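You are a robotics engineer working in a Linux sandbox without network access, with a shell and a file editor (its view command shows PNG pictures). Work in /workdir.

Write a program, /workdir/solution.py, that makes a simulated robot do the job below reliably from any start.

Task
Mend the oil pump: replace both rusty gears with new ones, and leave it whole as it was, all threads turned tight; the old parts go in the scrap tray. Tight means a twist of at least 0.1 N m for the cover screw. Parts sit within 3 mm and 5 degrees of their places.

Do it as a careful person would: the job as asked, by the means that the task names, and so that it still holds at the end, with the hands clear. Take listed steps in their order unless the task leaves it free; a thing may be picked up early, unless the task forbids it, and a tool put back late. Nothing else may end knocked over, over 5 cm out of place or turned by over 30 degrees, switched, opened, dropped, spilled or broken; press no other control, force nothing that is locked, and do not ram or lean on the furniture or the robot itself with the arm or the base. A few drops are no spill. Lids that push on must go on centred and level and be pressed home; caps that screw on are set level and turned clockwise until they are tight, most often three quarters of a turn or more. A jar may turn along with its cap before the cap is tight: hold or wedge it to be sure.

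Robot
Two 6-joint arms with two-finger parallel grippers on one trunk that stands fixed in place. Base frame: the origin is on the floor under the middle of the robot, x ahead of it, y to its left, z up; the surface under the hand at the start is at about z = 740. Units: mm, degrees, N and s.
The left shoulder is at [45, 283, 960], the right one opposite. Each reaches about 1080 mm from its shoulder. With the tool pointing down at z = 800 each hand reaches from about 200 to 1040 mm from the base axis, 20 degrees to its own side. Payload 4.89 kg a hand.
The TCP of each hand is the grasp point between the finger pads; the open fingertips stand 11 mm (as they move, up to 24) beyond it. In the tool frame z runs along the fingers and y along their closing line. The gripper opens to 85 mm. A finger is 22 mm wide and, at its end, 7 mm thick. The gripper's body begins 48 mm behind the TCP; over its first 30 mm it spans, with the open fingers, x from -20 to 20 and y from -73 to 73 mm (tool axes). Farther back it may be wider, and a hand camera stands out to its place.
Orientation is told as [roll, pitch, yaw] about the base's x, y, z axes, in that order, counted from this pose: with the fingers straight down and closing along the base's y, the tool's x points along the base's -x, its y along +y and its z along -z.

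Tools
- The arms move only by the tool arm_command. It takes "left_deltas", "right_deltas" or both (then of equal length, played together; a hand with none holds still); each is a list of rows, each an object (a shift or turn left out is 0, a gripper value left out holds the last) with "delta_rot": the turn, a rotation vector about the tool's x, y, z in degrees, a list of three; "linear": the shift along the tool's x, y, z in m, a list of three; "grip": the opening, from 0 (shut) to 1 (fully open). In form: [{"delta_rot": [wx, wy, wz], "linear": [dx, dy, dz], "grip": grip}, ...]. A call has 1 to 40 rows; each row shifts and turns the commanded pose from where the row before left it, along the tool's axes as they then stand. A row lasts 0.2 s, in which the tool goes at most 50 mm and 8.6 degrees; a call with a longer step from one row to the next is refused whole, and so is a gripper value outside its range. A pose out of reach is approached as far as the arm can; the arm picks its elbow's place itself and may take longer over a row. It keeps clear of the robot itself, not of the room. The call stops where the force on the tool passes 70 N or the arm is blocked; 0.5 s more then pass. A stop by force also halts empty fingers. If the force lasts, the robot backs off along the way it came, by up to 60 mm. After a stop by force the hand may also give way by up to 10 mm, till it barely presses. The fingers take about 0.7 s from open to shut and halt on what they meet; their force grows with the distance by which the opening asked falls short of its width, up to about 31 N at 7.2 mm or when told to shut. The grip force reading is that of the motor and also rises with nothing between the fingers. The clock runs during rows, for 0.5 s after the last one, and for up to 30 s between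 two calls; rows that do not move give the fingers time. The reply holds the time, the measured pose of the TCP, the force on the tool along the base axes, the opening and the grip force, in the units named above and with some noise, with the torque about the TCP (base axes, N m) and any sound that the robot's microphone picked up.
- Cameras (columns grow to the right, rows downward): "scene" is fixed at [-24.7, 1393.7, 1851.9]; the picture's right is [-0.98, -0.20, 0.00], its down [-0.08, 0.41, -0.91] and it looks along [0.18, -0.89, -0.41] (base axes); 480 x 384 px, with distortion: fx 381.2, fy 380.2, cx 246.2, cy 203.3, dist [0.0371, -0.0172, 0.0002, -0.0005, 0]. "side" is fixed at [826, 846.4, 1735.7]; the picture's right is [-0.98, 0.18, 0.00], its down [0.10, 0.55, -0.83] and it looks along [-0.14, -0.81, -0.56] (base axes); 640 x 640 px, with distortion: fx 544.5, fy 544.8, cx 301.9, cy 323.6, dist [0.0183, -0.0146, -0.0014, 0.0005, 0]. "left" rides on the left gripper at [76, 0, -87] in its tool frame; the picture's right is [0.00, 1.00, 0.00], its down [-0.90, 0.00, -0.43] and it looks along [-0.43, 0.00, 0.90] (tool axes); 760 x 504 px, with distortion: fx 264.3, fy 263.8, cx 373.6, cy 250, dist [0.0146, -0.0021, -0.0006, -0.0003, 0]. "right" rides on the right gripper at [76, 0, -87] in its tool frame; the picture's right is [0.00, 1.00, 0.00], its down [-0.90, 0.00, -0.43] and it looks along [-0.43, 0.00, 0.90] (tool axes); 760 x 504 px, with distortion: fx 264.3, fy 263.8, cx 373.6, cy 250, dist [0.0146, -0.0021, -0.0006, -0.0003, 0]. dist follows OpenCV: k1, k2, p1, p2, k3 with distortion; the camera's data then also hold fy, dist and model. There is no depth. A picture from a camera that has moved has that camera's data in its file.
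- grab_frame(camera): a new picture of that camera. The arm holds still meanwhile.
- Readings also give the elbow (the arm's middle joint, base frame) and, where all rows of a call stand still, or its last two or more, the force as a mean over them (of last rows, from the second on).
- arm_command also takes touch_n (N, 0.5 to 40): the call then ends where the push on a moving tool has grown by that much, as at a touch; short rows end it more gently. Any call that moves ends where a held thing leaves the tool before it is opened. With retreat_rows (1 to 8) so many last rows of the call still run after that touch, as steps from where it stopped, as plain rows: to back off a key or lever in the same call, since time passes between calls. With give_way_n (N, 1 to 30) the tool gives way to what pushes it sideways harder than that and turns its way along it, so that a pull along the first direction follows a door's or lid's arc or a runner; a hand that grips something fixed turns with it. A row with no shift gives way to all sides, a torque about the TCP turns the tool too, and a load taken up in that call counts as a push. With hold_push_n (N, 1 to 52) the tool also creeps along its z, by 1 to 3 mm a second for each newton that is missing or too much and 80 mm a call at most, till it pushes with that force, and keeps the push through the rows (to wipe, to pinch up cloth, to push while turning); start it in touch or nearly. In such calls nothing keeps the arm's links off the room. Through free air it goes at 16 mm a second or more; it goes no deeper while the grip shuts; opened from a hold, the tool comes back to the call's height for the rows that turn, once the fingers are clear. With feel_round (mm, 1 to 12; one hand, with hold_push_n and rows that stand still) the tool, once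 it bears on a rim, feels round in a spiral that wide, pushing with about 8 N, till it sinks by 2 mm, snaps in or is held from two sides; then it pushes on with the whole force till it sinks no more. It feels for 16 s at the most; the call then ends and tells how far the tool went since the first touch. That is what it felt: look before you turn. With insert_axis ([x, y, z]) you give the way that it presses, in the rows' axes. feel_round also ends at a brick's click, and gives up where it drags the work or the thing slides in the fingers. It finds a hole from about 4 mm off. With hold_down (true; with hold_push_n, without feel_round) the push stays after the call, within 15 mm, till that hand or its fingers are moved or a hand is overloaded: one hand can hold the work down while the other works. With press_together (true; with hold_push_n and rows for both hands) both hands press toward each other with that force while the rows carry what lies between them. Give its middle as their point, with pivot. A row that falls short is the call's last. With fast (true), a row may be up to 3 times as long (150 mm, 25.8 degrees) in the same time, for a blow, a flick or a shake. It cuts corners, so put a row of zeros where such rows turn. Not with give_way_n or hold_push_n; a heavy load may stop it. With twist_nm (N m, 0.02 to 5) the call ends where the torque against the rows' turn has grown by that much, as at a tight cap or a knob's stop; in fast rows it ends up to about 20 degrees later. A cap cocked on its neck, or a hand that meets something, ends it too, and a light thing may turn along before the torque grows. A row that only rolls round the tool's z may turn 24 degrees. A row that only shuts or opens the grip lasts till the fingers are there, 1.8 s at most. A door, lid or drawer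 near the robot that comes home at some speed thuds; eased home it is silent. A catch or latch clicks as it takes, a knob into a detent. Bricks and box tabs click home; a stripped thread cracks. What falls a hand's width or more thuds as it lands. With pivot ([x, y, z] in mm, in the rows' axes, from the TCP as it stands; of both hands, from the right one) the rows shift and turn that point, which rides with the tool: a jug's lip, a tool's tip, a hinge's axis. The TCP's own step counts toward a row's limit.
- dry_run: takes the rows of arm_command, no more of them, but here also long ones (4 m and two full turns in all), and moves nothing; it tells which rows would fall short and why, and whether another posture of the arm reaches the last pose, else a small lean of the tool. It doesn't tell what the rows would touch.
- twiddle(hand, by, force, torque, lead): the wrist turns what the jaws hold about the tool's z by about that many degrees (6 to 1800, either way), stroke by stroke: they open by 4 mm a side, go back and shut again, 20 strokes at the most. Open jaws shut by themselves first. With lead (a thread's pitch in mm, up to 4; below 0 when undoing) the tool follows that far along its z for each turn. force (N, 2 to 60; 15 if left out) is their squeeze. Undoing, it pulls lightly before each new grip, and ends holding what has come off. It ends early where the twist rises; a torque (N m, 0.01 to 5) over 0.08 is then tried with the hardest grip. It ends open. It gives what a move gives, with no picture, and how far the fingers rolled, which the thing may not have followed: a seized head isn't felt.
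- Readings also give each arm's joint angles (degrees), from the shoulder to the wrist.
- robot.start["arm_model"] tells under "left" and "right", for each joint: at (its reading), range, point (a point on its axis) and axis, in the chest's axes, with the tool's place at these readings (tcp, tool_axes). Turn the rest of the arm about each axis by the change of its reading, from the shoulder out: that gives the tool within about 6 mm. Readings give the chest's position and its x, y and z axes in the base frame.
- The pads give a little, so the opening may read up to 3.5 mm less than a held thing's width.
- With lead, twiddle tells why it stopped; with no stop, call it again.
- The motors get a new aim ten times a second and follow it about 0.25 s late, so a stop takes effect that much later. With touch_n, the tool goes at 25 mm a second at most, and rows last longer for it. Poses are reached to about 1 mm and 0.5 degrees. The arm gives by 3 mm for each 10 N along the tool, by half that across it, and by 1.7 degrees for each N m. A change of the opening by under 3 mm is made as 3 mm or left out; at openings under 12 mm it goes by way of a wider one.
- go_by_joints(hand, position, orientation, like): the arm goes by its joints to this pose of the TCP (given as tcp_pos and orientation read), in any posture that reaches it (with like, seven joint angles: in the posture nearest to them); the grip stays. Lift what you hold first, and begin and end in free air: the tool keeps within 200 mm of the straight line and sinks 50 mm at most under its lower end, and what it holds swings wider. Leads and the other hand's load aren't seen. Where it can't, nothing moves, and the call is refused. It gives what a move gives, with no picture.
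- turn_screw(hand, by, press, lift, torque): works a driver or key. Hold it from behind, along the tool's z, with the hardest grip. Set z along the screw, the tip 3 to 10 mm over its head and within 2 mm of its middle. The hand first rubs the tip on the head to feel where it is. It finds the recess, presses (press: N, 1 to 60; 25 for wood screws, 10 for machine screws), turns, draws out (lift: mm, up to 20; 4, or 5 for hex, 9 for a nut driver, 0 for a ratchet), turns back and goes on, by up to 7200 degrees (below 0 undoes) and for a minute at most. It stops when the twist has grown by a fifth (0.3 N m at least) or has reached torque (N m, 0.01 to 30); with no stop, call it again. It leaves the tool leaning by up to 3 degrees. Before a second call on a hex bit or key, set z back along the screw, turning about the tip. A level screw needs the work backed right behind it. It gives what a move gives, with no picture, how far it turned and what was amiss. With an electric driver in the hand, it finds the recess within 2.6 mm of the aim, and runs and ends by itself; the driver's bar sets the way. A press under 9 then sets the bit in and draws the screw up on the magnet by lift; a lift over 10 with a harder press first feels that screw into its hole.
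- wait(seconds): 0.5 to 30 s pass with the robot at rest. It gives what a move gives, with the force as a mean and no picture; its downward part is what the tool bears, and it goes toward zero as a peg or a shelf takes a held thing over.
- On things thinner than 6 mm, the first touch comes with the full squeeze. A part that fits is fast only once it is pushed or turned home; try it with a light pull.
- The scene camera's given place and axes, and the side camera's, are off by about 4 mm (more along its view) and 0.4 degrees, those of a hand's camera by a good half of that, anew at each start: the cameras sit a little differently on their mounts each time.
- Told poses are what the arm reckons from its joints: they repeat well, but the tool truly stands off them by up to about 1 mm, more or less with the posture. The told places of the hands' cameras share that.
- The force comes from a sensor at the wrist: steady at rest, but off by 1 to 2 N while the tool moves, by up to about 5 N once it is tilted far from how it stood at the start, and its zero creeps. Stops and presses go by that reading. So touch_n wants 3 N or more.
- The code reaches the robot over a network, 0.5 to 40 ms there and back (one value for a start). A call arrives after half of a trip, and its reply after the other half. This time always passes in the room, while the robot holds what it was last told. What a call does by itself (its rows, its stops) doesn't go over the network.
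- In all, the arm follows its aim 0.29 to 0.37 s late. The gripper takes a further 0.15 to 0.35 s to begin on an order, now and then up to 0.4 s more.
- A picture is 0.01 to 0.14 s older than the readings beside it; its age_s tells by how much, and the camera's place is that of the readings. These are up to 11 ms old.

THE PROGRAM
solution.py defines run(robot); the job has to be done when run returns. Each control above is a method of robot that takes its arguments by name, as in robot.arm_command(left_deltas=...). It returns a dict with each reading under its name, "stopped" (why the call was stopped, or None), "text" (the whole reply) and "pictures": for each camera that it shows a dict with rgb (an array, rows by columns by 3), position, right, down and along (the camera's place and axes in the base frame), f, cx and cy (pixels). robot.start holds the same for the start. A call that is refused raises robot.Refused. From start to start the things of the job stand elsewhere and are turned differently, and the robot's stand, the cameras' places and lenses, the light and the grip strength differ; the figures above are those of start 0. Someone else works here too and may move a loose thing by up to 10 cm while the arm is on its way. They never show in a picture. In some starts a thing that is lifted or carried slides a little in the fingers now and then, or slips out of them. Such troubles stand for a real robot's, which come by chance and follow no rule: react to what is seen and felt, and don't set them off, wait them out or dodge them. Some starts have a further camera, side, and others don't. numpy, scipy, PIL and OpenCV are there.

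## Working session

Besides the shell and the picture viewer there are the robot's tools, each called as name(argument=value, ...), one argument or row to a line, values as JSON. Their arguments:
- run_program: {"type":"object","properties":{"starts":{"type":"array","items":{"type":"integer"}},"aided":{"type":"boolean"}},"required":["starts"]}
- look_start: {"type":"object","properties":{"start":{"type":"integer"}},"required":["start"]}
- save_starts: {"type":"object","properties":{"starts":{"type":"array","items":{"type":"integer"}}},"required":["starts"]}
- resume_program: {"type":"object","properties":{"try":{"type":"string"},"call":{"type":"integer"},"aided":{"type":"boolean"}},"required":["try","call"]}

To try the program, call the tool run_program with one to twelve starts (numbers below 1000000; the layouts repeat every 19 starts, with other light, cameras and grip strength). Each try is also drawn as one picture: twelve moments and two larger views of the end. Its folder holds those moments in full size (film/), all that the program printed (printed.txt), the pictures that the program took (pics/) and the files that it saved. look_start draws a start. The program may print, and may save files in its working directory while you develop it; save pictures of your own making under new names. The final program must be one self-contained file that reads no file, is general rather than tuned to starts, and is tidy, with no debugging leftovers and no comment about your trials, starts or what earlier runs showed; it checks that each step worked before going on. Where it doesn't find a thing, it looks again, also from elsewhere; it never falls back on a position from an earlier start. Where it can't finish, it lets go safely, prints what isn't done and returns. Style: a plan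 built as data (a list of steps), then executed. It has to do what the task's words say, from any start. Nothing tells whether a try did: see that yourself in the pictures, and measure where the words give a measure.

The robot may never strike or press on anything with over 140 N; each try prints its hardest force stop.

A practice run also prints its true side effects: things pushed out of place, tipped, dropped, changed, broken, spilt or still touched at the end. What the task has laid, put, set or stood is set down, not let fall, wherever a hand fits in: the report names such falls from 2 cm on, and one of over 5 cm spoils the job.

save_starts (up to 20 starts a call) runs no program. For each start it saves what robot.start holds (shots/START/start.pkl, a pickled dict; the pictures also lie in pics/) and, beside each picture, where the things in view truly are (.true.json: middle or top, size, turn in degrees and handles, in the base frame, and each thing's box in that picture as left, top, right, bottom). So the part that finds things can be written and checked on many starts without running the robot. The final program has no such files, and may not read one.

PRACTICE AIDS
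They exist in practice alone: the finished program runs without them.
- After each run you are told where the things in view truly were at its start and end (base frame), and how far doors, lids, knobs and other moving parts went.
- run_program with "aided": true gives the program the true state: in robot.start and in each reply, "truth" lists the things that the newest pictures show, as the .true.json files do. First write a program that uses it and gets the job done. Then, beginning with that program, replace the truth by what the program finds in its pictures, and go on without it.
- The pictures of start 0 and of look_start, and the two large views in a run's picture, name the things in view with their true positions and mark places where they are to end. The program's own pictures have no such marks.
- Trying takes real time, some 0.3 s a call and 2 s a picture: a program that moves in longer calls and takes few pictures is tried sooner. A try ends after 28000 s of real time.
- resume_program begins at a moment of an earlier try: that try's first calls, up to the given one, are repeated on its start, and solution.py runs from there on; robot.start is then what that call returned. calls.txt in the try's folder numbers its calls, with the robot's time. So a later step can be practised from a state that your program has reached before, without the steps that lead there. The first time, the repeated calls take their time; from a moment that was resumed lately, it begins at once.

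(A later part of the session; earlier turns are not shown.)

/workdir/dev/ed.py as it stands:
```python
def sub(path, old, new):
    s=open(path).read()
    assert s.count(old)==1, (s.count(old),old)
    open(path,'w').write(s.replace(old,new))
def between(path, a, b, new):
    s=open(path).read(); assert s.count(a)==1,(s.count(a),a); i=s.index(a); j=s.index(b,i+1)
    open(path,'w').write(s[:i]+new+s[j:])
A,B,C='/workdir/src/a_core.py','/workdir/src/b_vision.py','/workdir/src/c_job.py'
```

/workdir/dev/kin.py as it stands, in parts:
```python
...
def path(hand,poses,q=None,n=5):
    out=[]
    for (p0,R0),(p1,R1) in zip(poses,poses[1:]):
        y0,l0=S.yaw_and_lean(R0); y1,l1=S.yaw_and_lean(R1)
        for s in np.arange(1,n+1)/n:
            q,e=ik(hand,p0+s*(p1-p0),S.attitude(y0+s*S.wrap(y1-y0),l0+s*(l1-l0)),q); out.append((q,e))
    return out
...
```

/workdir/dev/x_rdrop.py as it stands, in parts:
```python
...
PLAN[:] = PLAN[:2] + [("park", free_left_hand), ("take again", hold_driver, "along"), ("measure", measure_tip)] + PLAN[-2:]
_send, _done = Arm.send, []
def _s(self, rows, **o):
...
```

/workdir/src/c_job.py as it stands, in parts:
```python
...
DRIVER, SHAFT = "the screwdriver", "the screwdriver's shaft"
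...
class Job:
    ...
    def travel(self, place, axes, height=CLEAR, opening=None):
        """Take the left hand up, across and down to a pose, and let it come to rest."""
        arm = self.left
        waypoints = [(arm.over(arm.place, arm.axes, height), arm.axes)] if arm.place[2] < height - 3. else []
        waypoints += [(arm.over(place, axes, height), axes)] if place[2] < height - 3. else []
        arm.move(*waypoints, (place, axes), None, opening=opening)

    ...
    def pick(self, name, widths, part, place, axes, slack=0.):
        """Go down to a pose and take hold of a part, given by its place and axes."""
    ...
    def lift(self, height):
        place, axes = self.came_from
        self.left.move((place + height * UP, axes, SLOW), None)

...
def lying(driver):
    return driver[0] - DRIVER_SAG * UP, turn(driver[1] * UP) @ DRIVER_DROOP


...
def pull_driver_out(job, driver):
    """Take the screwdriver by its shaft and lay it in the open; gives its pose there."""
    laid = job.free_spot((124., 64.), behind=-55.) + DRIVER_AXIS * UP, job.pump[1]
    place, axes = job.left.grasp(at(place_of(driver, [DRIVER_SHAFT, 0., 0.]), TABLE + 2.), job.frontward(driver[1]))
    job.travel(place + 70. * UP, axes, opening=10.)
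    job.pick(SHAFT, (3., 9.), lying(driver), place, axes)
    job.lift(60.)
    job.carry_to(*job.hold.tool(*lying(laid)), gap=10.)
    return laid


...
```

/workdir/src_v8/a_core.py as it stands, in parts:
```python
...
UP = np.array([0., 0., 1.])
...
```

resume_program(
  try="058_start726",
  call=99,
)

```text
start 726: the program crashed; ended at 313 s after 6 calls; force stops 0; side effects: none; picture: runs/060_start726/film.png
truly, at the start (base frame, mm): new gear middle [801.0, 155.0, 768.0], turned -60.0 degrees; new gear middle [720.0, 136.0, 768.0], turned -55.0 degrees; pump cover middle [796.0, 33.0, 810.0], turned -135.0 degrees; cover screw middle [808.0, 77.0, 800.0], turned -135.0 degrees; cover screw middle [768.0, 4.0, 800.0], turned -135.0 degrees; scrap tray top [607.0, -36.0, 744.0], turned -144.0 degrees; scrap tray middle [607.0, -36.0, 755.0], turned -144.0 degrees; leaflet middle [956.0, -101.0, 873.0], turned -132.0 degrees
truly, at the end (base frame, mm): new gear middle [801.0, 155.0, 768.0], turned -60.0 degrees; new gear middle [720.0, 136.0, 768.0], turned -55.0 degrees; pump cover middle [796.0, 33.0, 810.0], turned -135.0 degrees; cover screw middle [808.0, 77.0, 806.0], turned 126.0 degrees; cover screw middle [841.0, 44.0, 806.0], turned 128.0 degrees; cover screw middle [768.0, 4.0, 800.0], turned -135.0 degrees; scrap tray top [607.0, -36.0, 744.0], turned -144.0 degrees; stubby screwdriver middle [589.0, -69.0, 760.0], turned 128.0 degrees; scrap tray middle [607.0, -36.0, 755.0], turned -144.0 degrees; leaflet middle [956.0, -101.0, 873.0], turned -132.0 degrees; screw block middle [899.0, 223.0, 747.0], turned -139.0 degrees; gear block middle [979.0, 147.0, 755.0], turned -141.0 degrees
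taken R [605.4  -7.6 951.4] 5.6 28.4 [-3.2 -3.2  2.4] [ 0.01 -0.1  -0.14] L 34.4 27.6
left open R [605.4  -7.4 951.3] 5.6 28.3 [-4.4 -2.1  2.3] [ 0.02 -0.12 -0.16] L 55.5 0.0
Traceback (most recent call last):
  File "solution.py", line 1646, in run
    part_hands(job); show('parked')
    ~~~~~~~~~~^^^^^
  File "solution.py", line 935, in part_hands
    right.move(right_hand_at_shaft(70.), (place_of(job.pump, [280., 120., 200.]), attitude(-20.)))
    ~~~~~~~~~~^^^^^^^^^^^^^^^^^^^^^^^^^^^^^^^^^^^^^^^^^^^^^^^^^^^^^^^^^^^^^^^^^^^^^^^^^^^^^^^^^^^^
  File "solution.py", line 248, in move
    stopped = self.push(*waypoints, **options)
  File "solution.py", line 244, in push
    return self.send(rows, **options)
           ~~~~~~~~~^^^^^^^^^^^^^^^^^
  File "solution.py", line 232, in send
    raise Trouble(f"{load} slipped out of the {self.hand} hand")
<run_path>.Trouble: the screwdriver slipped out of the right hand
```

```bash
cd /workdir; ls runs/060_start726/pics; tail -n 3 runs/060_start726/log.jsonl | cut -c1-1500; python3 - <<'E'
import glob,cv2,numpy as np
fs=sorted(glob.glob('runs/060_start726/pics/*_right.png'))[-2:]
t=[cv2.resize(cv2.imread(f)[150:450,200:560],None,fx=2,fy=2,interpolation=cv2.INTER_CUBIC) for f in fs]
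cv2.imwrite('/tmp/m.png',np.hstack(t))
E
```

```text
132_right.json
132_right.png
134_right.json
134_right.png
{"stopped": null, "t": 310.2, "left_tcp_pos": [633.9, 5.8, 973.6], "left_orientation": [-33.3, 11.3, -58.5], "left_ft_force": [-1.5, -0.8, -0.6], "left_mean force": [-1.69, -0.58, -0.64], "left_ft_torque": [0.07, -0.12, -0.06], "left_width": 80.4, "left_finger_force": 0.2, "left_joint angles": [18.5, 47.6, 0.0, 45.8, 63.2, 71.6, -41.6], "left_elbow": [356.0, 312.8, 1246.0], "right_tcp_pos": [605.4, -7.4, 951.3], "right_orientation": [20.0, -54.7, 15.2], "right_ft_force": [-4.5, -2.1, 2.3], "right_mean force": [-4.3, -2.17, 2.2], "right_ft_torque": [0.02, -0.14, -0.18], "right_width": 5.6, "right_finger_force": 27.9, "right_joint angles": [20.0, 28.2, 0.0, 120.4, 204.1, 73.9, 2.9], "right_elbow": [246.1, -345.0, 1335.0], "left joints allow a turn about the tool's z of": [130.0, -210.0], "truth": [], "n": 4, "call": "arm_command", "step": "", "where": ["part_hands:933", "open:258", "send:228"], "text": []}
{"stopped": null, "t": 311.2, "left_tcp_pos": [666.6, 14.2, 1021.0], "left_orientation": [-33.2, 11.3, -58.4], "left_ft_force": [-2.7, -1.2, -1.6], "left_ft_torque": [0.1, -0.18, -0.05], "left_width": 80.8, "left_finger_force": 0.1, "left_joint angles": [17.3, 53.8, 0.0, 27.4, 50.7, 72.3, -42.6], "left_elbow": [385.9, 310.9, 1211.1], "right_tcp_pos": [605.3, -7.3, 951.3], "right_orientation": [20.0, -54.7, 15.2], "right_ft_force": [-4.4, -2.4, 2.5], "right_ft_torque": [0.02, -0.11, -0.15], "right_width": 5.6, "right_finger_force": 28.0, "right_joint angles": [20.0, 28.2, 0.0, 120.4, 204.1, 73.9, 2.9], "right_elbow": [246.1, -345.0, 1335.0], "left joints allow a turn about the tool's z of": [130.0, -210.0], "truth": [], "n": 5, "call": "arm_command", "step": "",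 "where": ["part_hands:934", "push:244", "send:228"], "text": []}
{"stopped": "stopped in row 5 (right hand): the held thing left the tool; the commanded pose is now the measured one", "t": 312.6, "left_tcp_pos": [666.2, 14.2, 1021.1], "left_orientation": [-33.3, 11.3, -58.5], "left_ft_force": [-2.7, -1.3, -0.9], "left_ft_torque": [0.12, -0.23, -0.07], "left_width": 80.8, "left_finger_force": 0.0, "left_joint angles": [17.3, 53.9, 0.0, 27.2, 50.5, 72.3, -42.7], "left_elbow": [386.1, 311.0, 1210.0], "right_tcp_pos": [587.8, -92.4, 991.0], "right_orientation": [21.5, -39.6, 7.1], "right_ft_force": [-3.4, -2.4, 1.3], "right_ft_torque": [0.17, -0.26, -0.05], "right_width": 0.0, "right_finger_force": 23.7, "right_joint angles": [12.1, 11.2, 0.0, 124.0, 176.2, 71.7, 4.0], "right_elbow": [139.1, -395.9, 1377.0], "right joints allow a turn about the tool's z of": [170.0, -180.0], "heard": "thud", "stopped in row 5 (right hand)": "the held thing left the tool; the commanded pose is now the measured one", "truth": [], "n": 6, "call": "arm_command", "step": "", "where": ["part_hands:935", "move:248", "push:244", "send:228"], "text": ["heard: thud", "stopped in row 5 (right hand): the held thing left the tool; the commanded pose is now the measured one"]}
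```

View /tmp/m.png

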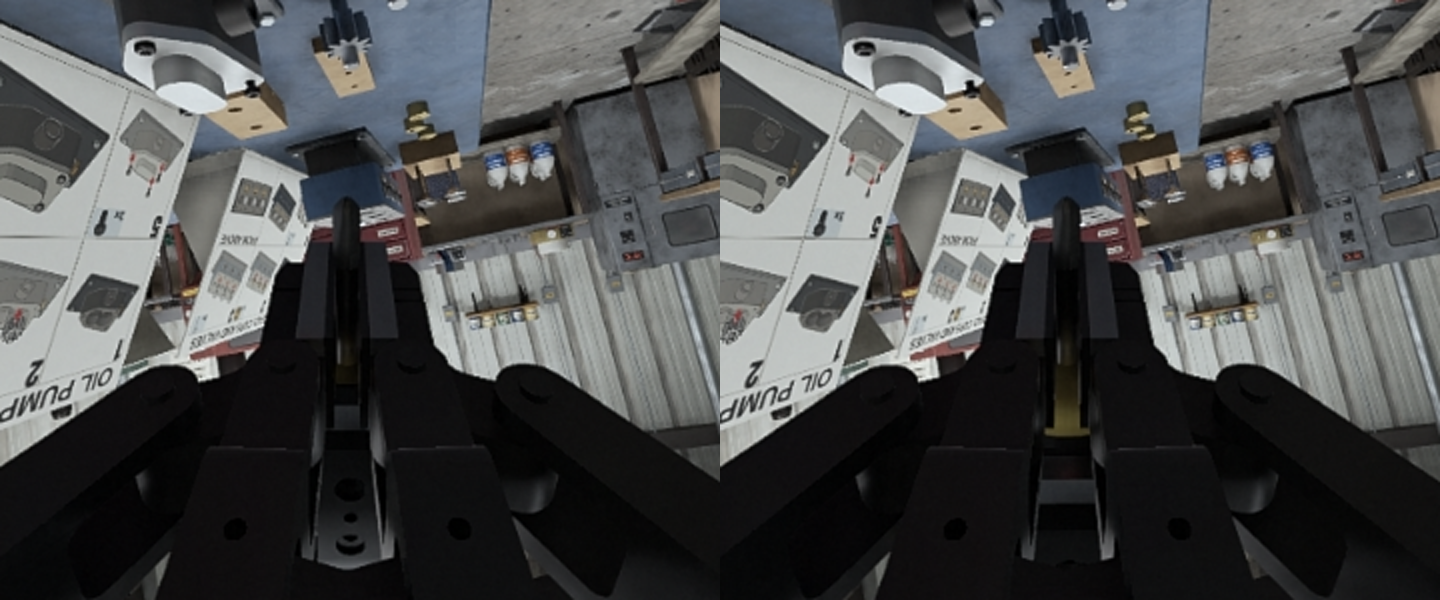

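```bash
cd /workdir; python3 - <<'E'
import sys; sys.path.insert(0,'dev')
from ed import *
sub(C,'''    job.travel(place + 70. * UP, axes, opening=10.)
    job.pick(SHAFT, (3., 9.), lying(driver), place, axes)
    job.lift(60.)
''','''    job.travel(place + 70. * UP, axes, opening=10.)
    job.pick(SHAFT, (3., 9.), lying(driver), place, axes, slack=36.)    # the shaft may rest on something
    job.hold.sag = 30.
    job.lift(60.)
''')
E
cut -f1,2 runs/059_start16/states.txt; sed -i 's/^_send, _done = Arm.send, \[\]/_send, _done = Arm.send, [1] if _FIRST else []/' dev/x_rdrop.py; python3 dev/build.py from 059_start16 62 exp dev/x_rdrop.py | head -3
```

```text
0	find the pump
10	take up the screwdriver
38	park
46	part the hands
46	raise the left hand
47	take the right hand out of the way
48	park
48	take again
60	part the hands
60	raise the left hand
61	take the right hand out of the way
62	take again
80	part the hands
80	raise the left hand
81	take the right hand out of the way
82	loosen the hold on the screwdriver
82	part the hands
82	take again
102	part the hands
102	raise the left hand
103	take the right hand out of the way
104	loosen the hold on the screwdriver
104	part the hands
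104	take again
124	part the hands
124	raise the left hand
125	take the right hand out of the way
126	loosen the hold on the screwdriver
126	part the hands
126	put the part back
126	put the screwdriver down
126	draw the hands back
resume 059_start16 call 62
UNDEFINED x in top
UNDEFINED i in top
```

resume_program(
  try="059_start16",
  call=62,
  aided=true,
)

```text
start 16: the program ran to its end; ended at 314 s after 109 calls; force stops 0; side effects: none; picture: runs/061_start16/film.png
truly, at the start (base frame, mm): new gear middle [912.0, 52.0, 768.0], turned 24.0 degrees; new gear middle [772.0, 151.0, 768.0], turned -136.0 degrees; pump cover middle [796.0, 33.0, 810.0], turned -135.0 degrees; cover screw middle [808.0, 77.0, 800.0], turned -135.0 degrees; cover screw middle [841.0, 45.0, 800.0], turned -135.0 degrees; cover screw middle [768.0, 4.0, 800.0], turned -135.0 degrees; scrap tray top [695.0, -86.0, 744.0], turned -133.0 degrees; scrap tray middle [695.0, -86.0, 755.0], turned -133.0 degrees; leaflet middle [939.0, -128.0, 873.0], turned -136.0 degrees; stubby screwdriver middle [873.0, 276.0, 756.0], turned -153.0 degrees
truly, at the end (base frame, mm): new gear middle [912.0, 52.0, 768.0], turned 24.0 degrees; new gear middle [772.0, 151.0, 768.0], turned -136.0 degrees; pump cover middle [796.0, 33.0, 810.0], turned -135.0 degrees; cover screw middle [808.0, 77.0, 800.0], turned -135.0 degrees; cover screw middle [841.0, 45.0, 800.0], turned -135.0 degrees; cover screw middle [768.0, 4.0, 800.0], turned -135.0 degrees; scrap tray top [694.0, -87.0, 744.0], turned -132.0 degrees; stubby screwdriver middle [874.0, 275.0, 749.0], turned -156.0 degrees; screw block middle [933.0, 222.0, 747.0], turned -131.0 degrees; precombustion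 cup middle [1011.0, 404.0, 749.0], turned -75.0 degrees; gear block middle [985.0, 133.0, 755.0], turned -129.0 degrees; scrap tray middle [694.0, -87.0, 755.0], turned -132.0 degrees; precombustion cup middle [1065.0, 443.0, 749.0], turned -155.0 degrees; leaflet middle [939.0, -128.0, 873.0], turned -136.0 degrees
truly, parts that move: pin drawer slides from 0 (shut) to 326 (open) mm: 0 at the start, 0 to 0 on the way, 0 at the end
take again: something is in the hand's way
   at call 74 t 134
take again: the screwdriver's shaft slipped out of the left hand
   at call 99 t 174
The pump is mended.
calls 171 real 261 s
```

```bash
cd /workdir; python3 - <<'E'
import glob,cv2,numpy as np
fs=sorted(glob.glob('runs/061_start16/pics/*_left.png'))
t=[]
for f in fs[-8:]:
    im=cv2.resize(cv2.imread(f)[30:450,120:640],None,fx=.7,fy=.7,interpolation=cv2.INTER_AREA); cv2.putText(im,f[-12:-9],(4,20),0,.7,(0,255,255),2); t.append(im)
cv2.imwrite('/tmp/m.png',np.vstack([np.hstack(t[:4]),np.hstack(t[4:])]))
E
python3 dev/log.py 061_start16 90 102 | cut -c1-200; python3 dev/log.py 061_start16 163 171 | cut -c1-200; python3 dev/build.py final; diff final_v4.py solution.py
```

```text
90    pic >pick_up_driver>seek>seek>look
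      # find_driver 0.74536777 (([631.4 , -79.03, 757. ]), (168.0))
91 163 travel>_s [870.1 112.6 912.8] [  0   0 -45] F [-0.7 -0.2  0.3] w 46.8 0.0 
92    pic ver_out>free_spot>look_at>look
93 166 travel>_s [698.8 -56.9 912.4] [  0   0 -45] F [ 0.  -0.1 -0.3] w 46.8 0.0 
94    pic ver_out>free_spot>look_at>look
95 168 travel>_s [608.5 -73.4 836.1] [  0   0 -12] F [-0.3 -0.2  0.6] w 10.0 0.0 
96 171 pick>approach>_s [608.9 -73.8 794.3] [  0   0 -12] F [-0.2 -0.1  1.1] w 10.0 0.0 drv[-17.6  -0.7  29.3]y170t157 stopped in row 10 (left hand): the force on the tool changed by as much as was as
97 172 approach>_s [608.7 -74.6 798.4] [  0   0 -12] F [-0.5  0.  -0.2] w 10.0 0.0 drv[-17.6   0.4  33.4]y170t157 
98 173 pull_driver_out>pick>take>_s [608.8 -74.6 798.5] [  0   0 -12] F [-0.2 -0.3 -0.2] w 6.0 0.0 drv[-17.5   0.3  33.5]y171t156 
99 174 lift>_s [608.8 -74.3 833.4] [  0   0 -12] F [-0.6 -0.1  0.1] w 0.0 0.0 stopped in row 4 (left hand): the held thing left the tool; the commanded pose is now the 
      # TROUBLE take again the screwdriver's shaft slipped out of the left hand
100 177 raise_left_hand>_s [608.3 -73.9 911.6] [  0   0 -12] F [ 0.2 -0.3 -0.4] w 0.0 0.0 
101 178 clear_right_hand>_s [608.3 -73.9 911.5] [  0   0 -12] F [-0.1 -0.3 -0.4] w 0.0 0.0 
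102 182 travel>_s [897.  285.5 850.9] [ 0  0 25] F [-0.2 -0.1  0.5] w 46.8 0.0 
163 294 from_right_hand>part_hands>open>_s [637.8  15.1 986.3] [-63 -52   6] F [-1.4  0.7  2.9] w 34.4 40.0 drv[24.9  0.1 16.1]y-153t92 
164 297 part_hands>_s [638.   15.1 986.2] [-63 -52   6] F [-1.3  0.6  3.5] w 34.4 40.0 drv[25.  -0.1 15.9]y-153t92 
165 301 travel>_s [896.2 286.2 826. ] [ 0  0 25] F [-0.4 -0.1  0.1] w 34.4 40.0 drv[24.   1.2 17. ]y-154t165 
166 304 set_down>approach>_s [896.2 286.  790.2] [ 0  0 25] F [-0.4  0.2  0.5] w 34.4 40.0 drv[23.9  1.4 17.2]y-154t165 
167 308 set_down>lower>_s [895.8 286.3 767. ] [ 0  0 25] F [-0.5 -0.5  1. ] w 34.4 40.0 drv[23.7  0.9 17. ]y-154t165 stopped in row 22 (left hand): the force on the tool changed by as much as was aske
168 310 carry_to>set_down>open>_s [895.8 286.3 767. ] [ 0  0 25] F [-0.4 -0.2 -0.1] w 47.6 40.0 drv[24.5 -0.9 18. ]y-156t166 
169 312 set_down>_s [896.  285.9 850.4] [ 0  0 25] F [-0.4 -0.4 -0.7] w 47.6 40.0 
170    pic put_driver_back>look
      # find_driver 0.82256556 (([874.16, 273.41, 757. ]), (-156.0))
171 314 draw_back>_s [896.1 286.1 991.6] [ 0  0 25] F [-0.9 -0.2 -0.1] w 47.6 40.0 
UNDEFINED x in top
UNDEFINED i in top
unused reach in calibrate
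unused heads in misses
701a702
> RIGHT_REST = np.array([480., -380., 1050.])
942c943,944
<     job.pick(SHAFT, (3., 9.), lying(driver), place, axes)
---
>     job.pick(SHAFT, (3., 9.), lying(driver), place, axes, slack=36.)    # the shaft may rest on something
>     job.hold.sag = 30.
1499a1502,1507
> def clear_right_hand(job):
>     """An empty right hand goes back from the bench, where it may have lost the screwdriver."""
>     if not job.right.load:
>         job.right.move((RIGHT_REST, attitude(-20.)))
> 
> 
1519a1528
>     (1, "take the right hand out of the way", clear_right_hand),
```

View /tmp/m.png

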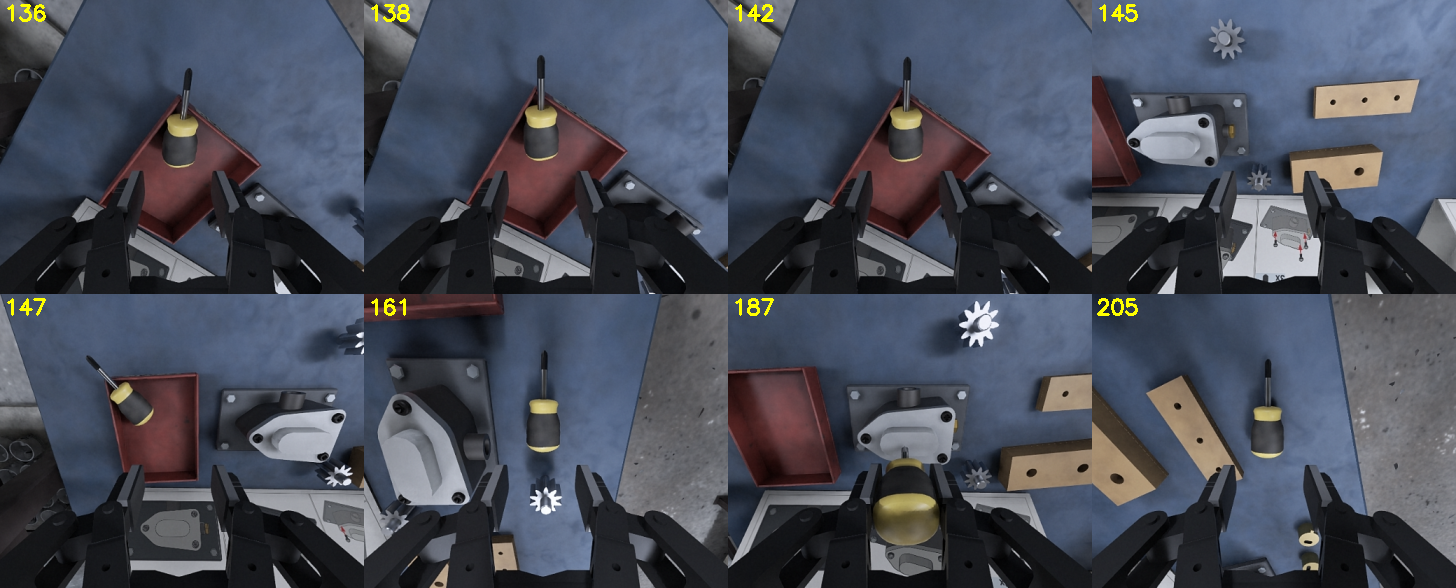

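```bash
cd /workdir; cp solution.py final_v5.py; cp -r src src_v9; grep -c "development harness" solution.py
```

```text
0
```

run_program(
  starts=[736,737,738,739,740,741,742,743,744,745,746,747],
)

```text
start 736: the program ran to its end; ended at 1012 s after 382 calls; force stops 0; side effects: none; picture: runs/062_start736/film.png
truly, at the start (base frame, mm): new gear middle [886.0, 16.0, 768.0], turned 109.0 degrees; new gear middle [1024.0, 296.0, 768.0], turned 132.0 degrees; pump cover middle [796.0, 33.0, 810.0], turned -135.0 degrees; cover screw middle [808.0, 77.0, 800.0], turned -135.0 degrees; cover screw middle [841.0, 45.0, 800.0], turned -135.0 degrees; cover screw middle [768.0, 4.0, 800.0], turned -135.0 degrees; scrap tray top [651.0, -36.0, 744.0], turned -148.0 degrees; stubby screwdriver middle [753.0, 152.0, 756.0], turned -162.0 degrees; screw block middle [899.0, 215.0, 747.0], turned -146.0 degrees; scrap tray middle [651.0, -36.0, 755.0], turned -148.0 degrees; gear block middle [961.0, 111.0, 755.0], turned -146.0 degrees
truly, at the end (base frame, mm): new gear middle [810.0, 46.0, 784.0], turned 153.0 degrees; new gear middle [788.0, 25.0, 784.0], turned 135.0 degrees; pump cover middle [796.0, 32.0, 810.0], turned -135.0 degrees; cover screw middle [808.0, 77.0, 800.0], turned 88.0 degrees; cover screw middle [841.0, 45.0, 800.0], turned 80.0 degrees; cover screw middle [768.0, 4.0, 800.0], turned 131.0 degrees; rusty gear middle [649.0, -12.0, 761.0], turned -61.0 degrees; rusty gear middle [671.0, -65.0, 761.0], turned -64.0 degrees; scrap tray top [651.0, -36.0, 744.0], turned -148.0 degrees; stubby screwdriver middle [755.0, 149.0, 756.0], turned -164.0 degrees; screw block middle [899.0, 215.0, 747.0],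 turned -146.0 degrees; gear block middle [961.0, 111.0, 755.0], turned -146.0 degrees; scrap tray middle [651.0, -36.0, 755.0], turned -148.0 degrees; leaflet middle [948.0, -123.0, 873.0], turned -136.0 degrees; precombustion cup middle [1011.0, 404.0, 749.0], turned -75.0 degrees
truly, parts that move: pin drawer slides from 0 (shut) to 326 (open) mm: 0 at the start, 0 to 0 on the way, 0 at the end
take up the screwdriver: the screwdriver slipped out of the left hand
The pump is mended.

start 737: the program ran to its end; ended at 1086 s after 408 calls; force stops 0; side effects: none; picture: runs/062_start737/film.png
truly, at the start (base frame, mm): new gear middle [789.0, 145.0, 768.0], turned -141.0 degrees; new gear middle [743.0, 78.0, 768.0], turned 14.0 degrees; pump cover middle [796.0, 33.0, 810.0], turned -135.0 degrees; cover screw middle [808.0, 77.0, 800.0], turned -135.0 degrees; cover screw middle [841.0, 45.0, 800.0], turned -135.0 degrees; cover screw middle [768.0, 4.0, 800.0], turned -135.0 degrees; scrap tray top [640.0, -98.0, 744.0], turned -128.0 degrees; stubby screwdriver middle [840.0, 277.0, 756.0], turned -118.0 degrees; scrap tray middle [640.0, -98.0, 755.0], turned -128.0 degrees; rod heater timer middle [870.0, -694.0, 1050.0], turned to 0.0 degrees (shut 0.0, open 90.0); leaflet middle [940.0, -96.0, 873.0], turned -133.0 degrees; screw block middle [912.0, 205.0, 747.0], turned -131.0 degrees; pin drawer middle [511.0, -624.0, 779.0], slid to 0.0 (shut 0.0, open 326.0); rod heater start button middle [807.0, -765.0, 1025.0], slid to -0.0 (shut 0.0, open 5.0)
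truly, at the end (base frame, mm): new gear middle [810.0, 46.0, 784.0], turned -135.0 degrees; new gear middle [788.0, 24.0, 784.0], turned 27.0 degrees; pump cover middle [796.0, 32.0, 810.0], turned -135.0 degrees; cover screw middle [808.0, 77.0, 800.0], turned 81.0 degrees; cover screw middle [841.0, 45.0, 800.0], turned 82.0 degrees; cover screw middle [768.0, 4.0, 800.0], turned 115.0 degrees; rusty gear middle [624.0, -76.0, 761.0], turned -38.0 degrees; rusty gear middle [671.0, -111.0, 761.0], turned -37.0 degrees; scrap tray top [640.0, -98.0, 744.0], turned -128.0 degrees; stubby screwdriver middle [844.0, 275.0, 756.0], turned -119.0 degrees; screw block middle [912.0, 205.0, 747.0], turned -131.0 degrees; scrap tray middle [640.0, -98.0, 755.0], turned -128.0 degrees; gear block middle [954.0, 124.0, 755.0], turned -135.0 degrees; leaflet middle [940.0, -96.0, 873.0], turned -133.0 degrees
truly, parts that move: rod heater timer turns from 0 (shut) to 90 (open) degrees: 0 at the start, 0 to 0 on the way, 0 at the end; pin drawer slides from 0 (shut) to 326 (open) mm: 0 at the start, 0 to 0 on the way, 0 at the end; rod heater start button slides from 0 (shut) to 5 (open) mm: -0 at the start, -0 to -0 on the way, -0 at the end
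put the cover on: the cover did not go on
The pump is mended.

start 738: the program ran to its end; ended at 1023 s after 385 calls; force stops 0; side effects: none; picture: runs/062_start738/film.png
truly, at the start (base frame, mm): new gear middle [912.0, 52.0, 768.0], turned 24.0 degrees; new gear middle [772.0, 151.0, 768.0], turned -136.0 degrees; pump cover middle [796.0, 33.0, 810.0], turned -135.0 degrees; cover screw middle [808.0, 77.0, 800.0], turned -135.0 degrees; cover screw middle [768.0, 4.0, 800.0], turned -135.0 degrees; scrap tray top [695.0, -86.0, 744.0], turned -133.0 degrees; scrap tray middle [695.0, -86.0, 755.0], turned -133.0 degrees; stubby screwdriver middle [873.0, 276.0, 756.0], turned -153.0 degrees; pin drawer middle [511.0, -624.0, 779.0], slid to 0.0 (shut 0.0, open 326.0)
truly, at the end (base frame, mm): new gear middle [788.0, 24.0, 784.0], turned 68.0 degrees; new gear middle [810.0, 46.0, 784.0], turned -99.0 degrees; pump cover middle [796.0, 32.0, 810.0], turned -135.0 degrees; cover screw middle [808.0, 77.0, 800.0], turned -9.0 degrees; cover screw middle [841.0, 45.0, 800.0], turned 2.0 degrees; cover screw middle [768.0, 4.0, 800.0], turned 94.0 degrees; rusty gear middle [678.0, -68.0, 761.0], turned -45.0 degrees; rusty gear middle [724.0, -104.0, 761.0], turned -43.0 degrees; scrap tray top [695.0, -86.0, 744.0], turned -133.0 degrees; stubby screwdriver middle [875.0, 274.0, 756.0], turned -154.0 degrees; screw block middle [933.0, 222.0, 747.0], turned -131.0 degrees; precombustion cup middle [1011.0, 404.0, 749.0], turned -75.0 degrees; gear block middle [985.0, 133.0, 755.0], turned -129.0 degrees; scrap tray middle [695.0, -86.0, 755.0], turned -133.0 degrees; leaflet middle [939.0, -128.0, 873.0], turned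 -136.0 degrees; precombustion cup middle [1065.0, 443.0, 749.0], turned -155.0 degrees
truly, parts that move: pin drawer slides from 0 (shut) to 326 (open) mm: 0 at the start, 0 to 0 on the way, 0 at the end
The pump is mended.

start 739: the program ran to its end; ended at 990 s after 377 calls; force stops 0; side effects: none; picture: runs/062_start739/film.png
truly, at the start (base frame, mm): new gear middle [756.0, 63.0, 768.0], turned 125.0 degrees; new gear middle [829.0, 136.0, 768.0], turned -124.0 degrees; pump cover middle [867.0, 33.0, 810.0], turned -135.0 degrees; cover screw middle [879.0, 77.0, 800.0], turned -135.0 degrees; scrap tray top [684.0, -20.0, 744.0], turned -142.0 degrees; scrap tray middle [684.0, -20.0, 755.0], turned -142.0 degrees
truly, at the end (base frame, mm): new gear middle [859.0, 24.0, 784.0], turned 172.0 degrees; new gear middle [881.0, 46.0, 784.0], turned -99.0 degrees; pump cover middle [867.0, 32.0, 810.0], turned -135.0 degrees; cover screw middle [879.0, 77.0, 800.0], turned 104.0 degrees; cover screw middle [911.0, 45.0, 800.0], turned 94.0 degrees; cover screw middle [839.0, 4.0, 800.0], turned 90.0 degrees; rusty gear middle [679.0, -9.0, 761.0], turned -65.0 degrees; rusty gear middle [709.0, -41.0, 761.0], turned -54.0 degrees; scrap tray top [684.0, -20.0, 744.0], turned -142.0 degrees; stubby screwdriver middle [918.0, 277.0, 756.0], turned -130.0 degrees; screw block middle [945.0, 196.0, 747.0], turned -133.0 degrees; precombustion cup middle [1081.0, 404.0, 749.0], turned -75.0 degrees; gear block middle [1041.0, 136.0, 755.0], turned -141.0 degrees; precombustion cup middle [1136.0, 443.0, 749.0], turned -155.0 degrees; scrap tray middle [684.0, -20.0, 755.0], turned -142.0 degrees; leaflet middle [1055.0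, -76.0, 873.0], turned -133.0 degrees
The pump is mended.

start 740: the program ran to its end; ended at 1054 s after 392 calls; force stops 0; side effects: none; picture: runs/062_start740/film.png
truly, at the start (base frame, mm): new gear middle [811.0, 87.0, 768.0], turned -47.0 degrees; new gear middle [737.0, 61.0, 768.0], turned 136.0 degrees; pump cover middle [796.0, -38.0, 810.0], turned -135.0 degrees; cover screw middle [808.0, 6.0, 800.0], turned -135.0 degrees; cover screw middle [841.0, -26.0, 800.0], turned -135.0 degrees; cover screw middle [768.0, -66.0, 800.0], turned -135.0 degrees; scrap tray top [628.0, -64.0, 744.0], turned -143.0 degrees; scrap tray middle [628.0, -64.0, 755.0], turned -143.0 degrees; leaflet middle [894.0, -248.0, 873.0], turned -134.0 degrees; stubby screwdriver middle [878.0, 210.0, 756.0], turned -158.0 degrees
truly, at the end (base frame, mm): new gear middle [810.0, -24.0, 784.0], turned -28.0 degrees; new gear middle [788.0, -46.0, 784.0], turned 170.0 degrees; pump cover middle [796.0, -38.0, 810.0], turned -135.0 degrees; cover screw middle [808.0, 6.0, 800.0], turned -103.0 degrees; cover screw middle [841.0, -26.0, 800.0], turned 90.0 degrees; cover screw middle [768.0, -66.0, 800.0], turned 71.0 degrees; rusty gear middle [619.0, -40.0, 761.0], turned -57.0 degrees; rusty gear middle [656.0, -84.0, 761.0], turned -56.0 degrees; scrap tray top [628.0, -64.0, 744.0], turned -143.0 degrees; stubby screwdriver middle [883.0, 208.0, 756.0], turned -160.0 degrees; screw block middle [905.0, 129.0, 747.0], turned -138.0 degrees; leaflet middle [894.0, -248.0, 873.0], turned -134.0 degrees; precombustion cup middle [1011.0, 333.0, 749.0], turned -75.0 degrees; gear block middle [961.0, 61.0, 755.0], turned -125.0 degrees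; precombustion cup middle [1065.0, 372.0, 749.0], turned -155.0 degrees; scrap tray middle [628.0, -64.0, 755.0], turned -143.0 degrees
The pump is mended.

start 741: the program ran to its end; ended at 1084 s after 410 calls; force stops 0; side effects: none; picture: runs/062_start741/film.png
truly, at the start (base frame, mm): new gear middle [673.0, 69.0, 768.0], turned 162.0 degrees; new gear middle [1073.0, 182.0, 768.0], turned 25.0 degrees; pump cover middle [796.0, 33.0, 810.0], turned -135.0 degrees; cover screw middle [808.0, 77.0, 800.0], turned -135.0 degrees; cover screw middle [768.0, 4.0, 800.0], turned -135.0 degrees; scrap tray top [618.0, -89.0, 744.0], turned -163.0 degrees; scrap tray middle [618.0, -89.0, 755.0], turned -163.0 degrees; screw block middle [739.0, 163.0, 747.0], turned -142.0 degrees; leaflet middle [943.0, -101.0, 873.0], turned -137.0 degrees; stubby screwdriver middle [869.0, 265.0, 756.0], turned -140.0 degrees
truly, at the end (base frame, mm): new gear middle [810.0, 46.0, 784.0], turned -171.0 degrees; new gear middle [788.0, 24.0, 784.0], turned 27.0 degrees; pump cover middle [796.0, 32.0, 810.0], turned -134.0 degrees; cover screw middle [808.0, 77.0, 800.0], turned 81.0 degrees; cover screw middle [841.0, 45.0, 800.0], turned -7.0 degrees; cover screw middle [768.0, 4.0, 800.0], turned 112.0 degrees; rusty gear middle [616.0, -66.0, 761.0], turned -76.0 degrees; rusty gear middle [636.0, -117.0, 761.0], turned -73.0 degrees; scrap tray top [618.0, -89.0, 744.0], turned -163.0 degrees; stubby screwdriver middle [871.0, 264.0, 756.0], turned -141.0 degrees; gear block middle [950.0, 130.0, 755.0], turned -144.0 degrees; precombustion cup middle [1011.0, 404.0, 749.0], turned -75.0 degrees; scrap tray middle [618.0, -89.0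, 755.0], turned -163.0 degrees; screw block middle [739.0, 163.0, 747.0], turned -142.0 degrees; precombustion cup middle [1065.0, 443.0, 749.0], turned -155.0 degrees; leaflet middle [943.0, -101.0, 873.0], turned -137.0 degrees
tighten screw 1: the screwdriver does not sit straight in the hand
The pump is mended.

start 742: the program ran to its end; ended at 1451 s after 655 calls; force stops 0; side effects: none; picture: runs/062_start742/film.png
truly, at the start (base frame, mm): new gear middle [708.0, 43.0, 768.0], turned -159.0 degrees; new gear middle [978.0, 203.0, 768.0], turned 134.0 degrees; pump cover middle [761.0, -3.0, 810.0], turned -135.0 degrees; cover screw middle [773.0, 42.0, 800.0], turned -135.0 degrees; cover screw middle [733.0, -31.0, 800.0], turned -135.0 degrees; scrap tray top [631.0, -123.0, 744.0], turned -139.0 degrees; scrap tray middle [631.0, -123.0, 755.0], turned -139.0 degrees; leaflet middle [868.0, -171.0, 873.0], turned -136.0 degrees; stubby screwdriver middle [837.0, 207.0, 756.0], turned -137.0 degrees; screw block middle [870.0, 156.0, 747.0], turned -135.0 degrees
truly, at the end (base frame, mm): new gear middle [774.0, 11.0, 784.0], turned -136.0 degrees; new gear middle [753.0, -11.0, 784.0], turned -80.0 degrees; pump cover middle [761.0, -3.0, 810.0], turned -135.0 degrees; cover screw middle [773.0, 42.0, 800.0], turned 79.0 degrees; cover screw middle [805.0, 9.0, 800.0], turned 100.0 degrees; cover screw middle [733.0, -31.0, 800.0], turned 87.0 degrees; rusty gear middle [638.0, -90.0, 761.0], turned 54.0 degrees; rusty gear middle [660.0, -144.0, 761.0], turned -53.0 degrees; scrap tray top [631.0, -123.0, 744.0], turned -139.0 degrees; stubby screwdriver middle [838.0, 204.0, 756.0], turned -138.0 degrees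; screw block middle [870.0, 156.0, 747.0], turned -135.0 degrees; gear block middle [919.0, 105.0, 755.0], turned -138.0 degrees; scrap tray middle [631.0, -123.0, 755.0], turned -139.0 degrees; leaflet middle [868.0, -171.0, 873.0], turned -136.0 degrees; precombustion cup middle [975.0, 369.0, 749.0], turned -75.0 degrees; precombustion cup middle [1030.0, 408.0, 749.0], turned -155.0 degrees
scrap rusty gear 1: a rusty gear slipped out of the left hand
fit new gear 2: a new gear slipped out of the left hand
a new gear: something is in the hand's way
fit new gear 2: a new gear was not found
fit new gear 2: a new gear was not found
The pump is mended.

start 743: the program ran to its end; ended at 1429 s after 592 calls; force stops 0; side effects: none; picture: runs/062_start743/film.png
truly, at the start (base frame, mm): new gear middle [1023.0, 128.0, 768.0], turned 175.0 degrees; new gear middle [653.0, -22.0, 768.0], turned -53.0 degrees; pump cover middle [761.0, -74.0, 810.0], turned -135.0 degrees; cover screw middle [773.0, -29.0, 800.0], turned -135.0 degrees; cover screw middle [805.0, -62.0, 800.0], turned -135.0 degrees; cover screw middle [733.0, -102.0, 800.0], turned -135.0 degrees; scrap tray top [629.0, -159.0, 744.0], turned -152.0 degrees; scrap tray middle [629.0, -159.0, 755.0], turned -152.0 degrees; stubby screwdriver middle [746.0, 65.0, 756.0], turned -114.0 degrees
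truly, at the end (base frame, mm): new gear middle [775.0, -60.0, 784.0], turned -171.0 degrees; new gear middle [753.0, -82.0, 784.0], turned -45.0 degrees; pump cover middle [761.0, -74.0, 810.0], turned -135.0 degrees; cover screw middle [773.0, -29.0, 800.0], turned 106.0 degrees; cover screw middle [805.0, -62.0, 800.0], turned 72.0 degrees; cover screw middle [733.0, -102.0, 800.0], turned 83.0 degrees; rusty gear middle [614.0, -128.0, 761.0], turned 122.0 degrees; rusty gear middle [649.0, -183.0, 761.0], turned -61.0 degrees; scrap tray top [629.0, -159.0, 744.0], turned -152.0 degrees; stubby screwdriver middle [747.0, 65.0, 749.0], turned -117.0 degrees; screw block middle [875.0, 124.0, 747.0], turned -145.0 degrees; gear block middle [935.0, 50.0, 755.0], turned -134.0 degrees; scrap tray middle [629.0, -159.0, 755.0], turned -152.0 degrees; leaflet middle [890.0, -225.0, 873.0], turned -134.0 degrees; precombustion cup middle [975.0, 298.0, 749.0], turned -75.0 degrees; precombustion cup middle [1030.0, 337.0, 749.0], turned -155.0 degrees
truly, parts that move: pin drawer slides from 0 (shut) to 326 (open) mm: 0 at the start, 0 to 0 on the way, 0 at the end
fit new gear 1: a new gear slipped out of the left hand
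tighten screw 1: the screwdriver does not sit straight in the hand
tighten screw 2: the screwdriver has shifted in the hand
tighten screw 3: the screwdriver has shifted in the hand
tighten screw 3: the screwdriver does not sit straight in the hand
put the screwdriver back: the screwdriver slipped out of the left hand
The pump is mended.

start 744: the program ran to its end; ended at 1031 s after 386 calls; force stops 0; side effects: none; picture: runs/062_start744/film.png
truly, at the start (base frame, mm): new gear middle [699.0, 86.0, 768.0], turned 46.0 degrees; new gear middle [890.0, 210.0, 768.0], turned 177.0 degrees; pump cover middle [725.0, -38.0, 810.0], turned -135.0 degrees; cover screw middle [738.0, 6.0, 800.0], turned -135.0 degrees; cover screw middle [770.0, -26.0, 800.0], turned -135.0 degrees; cover screw middle [697.0, -66.0, 800.0], turned -135.0 degrees; scrap tray top [538.0, -112.0, 744.0], turned -155.0 degrees; stubby screwdriver middle [730.0, 178.0, 756.0], turned -136.0 degrees; leaflet middle [848.0, -195.0, 873.0], turned -135.0 degrees; screw block middle [844.0, 155.0, 747.0], turned -132.0 degrees; gear block middle [883.0, 80.0, 755.0], turned -134.0 degrees; scrap tray middle [538.0, -112.0, 755.0], turned -155.0 degrees; precombustion cup middle [940.0, 333.0, 749.0], turned -75.0 degrees
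truly, at the end (base frame, mm): new gear middle [739.0, -25.0, 784.0], turned 81.0 degrees; new gear middle [718.0, -46.0, 784.0], turned -152.0 degrees; pump cover middle [726.0, -38.0, 810.0], turned -134.0 degrees; cover screw middle [738.0, 6.0, 800.0], turned 75.0 degrees; cover screw middle [770.0, -26.0, 800.0], turned 94.0 degrees; cover screw middle [697.0, -66.0, 800.0], turned 69.0 degrees; rusty gear middle [524.0, -79.0, 761.0], turned 117.0 degrees; rusty gear middle [557.0, -140.0, 761.0], turned -69.0 degrees; scrap tray top [538.0, -112.0, 744.0], turned -155.0 degrees; stubby screwdriver middle [732.0, 176.0, 756.0], turned -137.0 degrees; screw block middle [844.0, 155.0, 747.0], turned -132.0 degrees; gear block middle [883.0, 80.0, 755.0], turned -134.0 degrees; leaflet middle [848.0, -195.0, 873.0], turned -135.0 degrees; scrap tray middle [538.0, -112.0, 755.0], turned -155.0 degrees; precombustion cup middle [940.0, 333.0, 749.0], turned -75.0 degrees; precombustion cup middle [995.0, 372.0, 749.0], turned -155.0 degrees
The pump is mended.

start 745: the program ran to its end; ended at 1033 s after 388 calls; force stops 0; side effects: none; picture: runs/062_start745/film.png
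truly, at the start (base frame, mm): new gear middle [801.0, 155.0, 768.0], turned -60.0 degrees; new gear middle [720.0, 136.0, 768.0], turned -55.0 degrees; pump cover middle [796.0, 33.0, 810.0], turned -135.0 degrees; cover screw middle [808.0, 77.0, 800.0], turned -135.0 degrees; cover screw middle [841.0, 45.0, 800.0], turned -135.0 degrees; cover screw middle [768.0, 4.0, 800.0], turned -135.0 degrees; scrap tray top [607.0, -36.0, 744.0], turned -144.0 degrees; scrap tray middle [607.0, -36.0, 755.0], turned -144.0 degrees; leaflet middle [956.0, -101.0, 873.0], turned -132.0 degrees; stubby screwdriver middle [866.0, 284.0, 756.0], turned -135.0 degrees; screw block middle [899.0, 223.0, 747.0], turned -139.0 degrees
truly, at the end (base frame, mm): new gear middle [810.0, 46.0, 784.0], turned -27.0 degrees; new gear middle [788.0, 25.0, 784.0], turned -45.0 degrees; pump cover middle [796.0, 32.0, 810.0], turned -136.0 degrees; cover screw middle [808.0, 77.0, 800.0], turned 81.0 degrees; cover screw middle [841.0, 45.0, 800.0], turned 79.0 degrees; cover screw middle [768.0, 4.0, 800.0], turned -84.0 degrees; rusty gear middle [589.0, -1.0, 761.0], turned 131.0 degrees; rusty gear middle [629.0, -60.0, 761.0], turned -59.0 degrees; scrap tray top [607.0, -36.0, 744.0], turned -144.0 degrees; stubby screwdriver middle [868.0, 283.0, 756.0], turned -135.0 degrees; screw block middle [899.0, 223.0, 747.0], turned -139.0 degrees; precombustion cup middle [1011.0, 404.0, 749.0], turned -75.0 degrees; gear block middle [979.0, 147.0, 755.0], turned -141.0 degrees; precombustion cup middle [1065.0, 443.0, 749.0], turned -155.0 degrees; scrap tray middle [607.0, -36.0, 755.0], turned -144.0 degrees; leaflet middle [956.0, -101.0, 873.0], turned -132.0 degrees
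The pump is mended.

start 746: the program ran to its end; ended at 1301 s after 497 calls; force stops 0; side effects: none; picture: runs/062_start746/film.png
truly, at the start (base frame, mm): new gear middle [619.0, 39.0, 768.0], turned 138.0 degrees; new gear middle [710.0, 71.0, 768.0], turned 21.0 degrees; pump cover middle [725.0, -38.0, 810.0], turned -135.0 degrees; cover screw middle [738.0, 6.0, 800.0], turned -135.0 degrees; cover screw middle [770.0, -26.0, 800.0], turned -135.0 degrees; cover screw middle [697.0, -66.0, 800.0], turned -135.0 degrees; scrap tray top [524.0, -117.0, 744.0], turned -136.0 degrees; scrap tray middle [524.0, -117.0, 755.0], turned -136.0 degrees; stubby screwdriver middle [790.0, 175.0, 756.0], turned -129.0 degrees; leaflet middle [845.0, -193.0, 873.0], turned -137.0 degrees; screw block middle [844.0, 131.0, 747.0], turned -138.0 degrees; gear block middle [890.0, 77.0, 755.0], turned -137.0 degrees
truly, at the end (base frame, mm): new gear middle [717.0, -46.0, 784.0], turned 172.0 degrees; new gear middle [739.0, -24.0, 784.0], turned 45.0 degrees; pump cover middle [725.0, -38.0, 810.0], turned -135.0 degrees; cover screw middle [738.0, 6.0, 800.0], turned -127.0 degrees; cover screw middle [770.0, -26.0, 800.0], turned -33.0 degrees; cover screw middle [697.0, -66.0, 800.0], turned -57.0 degrees; rusty gear middle [504.0, -86.0, 761.0], turned 139.0 degrees; rusty gear middle [554.0, -135.0, 761.0], turned -52.0 degrees; scrap tray top [524.0, -117.0, 744.0], turned -136.0 degrees; stubby screwdriver middle [786.0, 179.0, 754.0], turned -135.0 degrees; screw block middle [844.0, 131.0, 747.0], turned -138.0 degrees; gear block middle [890.0, 77.0, 755.0], turned -137.0 degrees; precombustion cup middle [940.0, 333.0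, 749.0], turned -75.0 degrees; leaflet middle [845.0, -193.0, 873.0], turned -137.0 degrees; scrap tray middle [524.0, -117.0, 755.0], turned -136.0 degrees; precombustion cup middle [995.0, 372.0, 749.0], turned -155.0 degrees
take the cover off: the cover is stuck
undo screw 1: the screwdriver does not sit straight in the hand
The pump is mended.

start 747: the program ran to its end; ended at 1015 s after 376 calls; force stops 0; side effects: none; picture: runs/062_start747/film.png
truly, at the start (base frame, mm): new gear middle [1036.0, 99.0, 768.0], turned -174.0 degrees; new gear middle [712.0, 86.0, 768.0], turned -16.0 degrees; pump cover middle [725.0, -38.0, 810.0], turned -135.0 degrees; cover screw middle [738.0, 7.0, 800.0], turned -135.0 degrees; cover screw middle [770.0, -26.0, 800.0], turned -135.0 degrees; cover screw middle [697.0, -66.0, 800.0], turned -135.0 degrees; scrap tray top [552.0, -132.0, 744.0], turned -127.0 degrees; scrap tray middle [552.0, -132.0, 755.0], turned -127.0 degrees; stubby screwdriver middle [802.0, 181.0, 756.0], turned -133.0 degrees; leaflet middle [908.0, -142.0, 873.0], turned -136.0 degrees; screw block middle [832.0, 125.0, 747.0], turned -138.0 degrees
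truly, at the end (base frame, mm): new gear middle [717.0, -46.0, 784.0], turned -153.0 degrees; new gear middle [739.0, -24.0, 784.0], turned 9.0 degrees; pump cover middle [726.0, -38.0, 810.0], turned -135.0 degrees; cover screw middle [738.0, 7.0, 800.0], turned 97.0 degrees; cover screw middle [770.0, -26.0, 800.0], turned 84.0 degrees; cover screw middle [697.0, -66.0, 800.0], turned 68.0 degrees; rusty gear middle [534.0, -114.0, 761.0], turned -39.0 degrees; rusty gear middle [584.0, -145.0, 761.0], turned -28.0 degrees; scrap tray top [552.0, -132.0, 744.0], turned -127.0 degrees; stubby screwdriver middle [804.0, 178.0, 756.0], turned -133.0 degrees; screw block middle [832.0, 125.0, 747.0], turned -138.0 degrees; gear block middle [869.0, 44.0, 755.0], turned -148.0 degrees; precombustion cup middle [940.0, 333.0, 749.0], turned -75.0 degrees; scrap tray middle [552.0, -132.0, 755.0], turned -127.0 degrees; precombustion cup middle [995.0, 373.0, 749.0], turned -155.0 degrees; leaflet middle [908.0, -142.0, 873.0], turned -136.0 degrees
The pump is mended.
```

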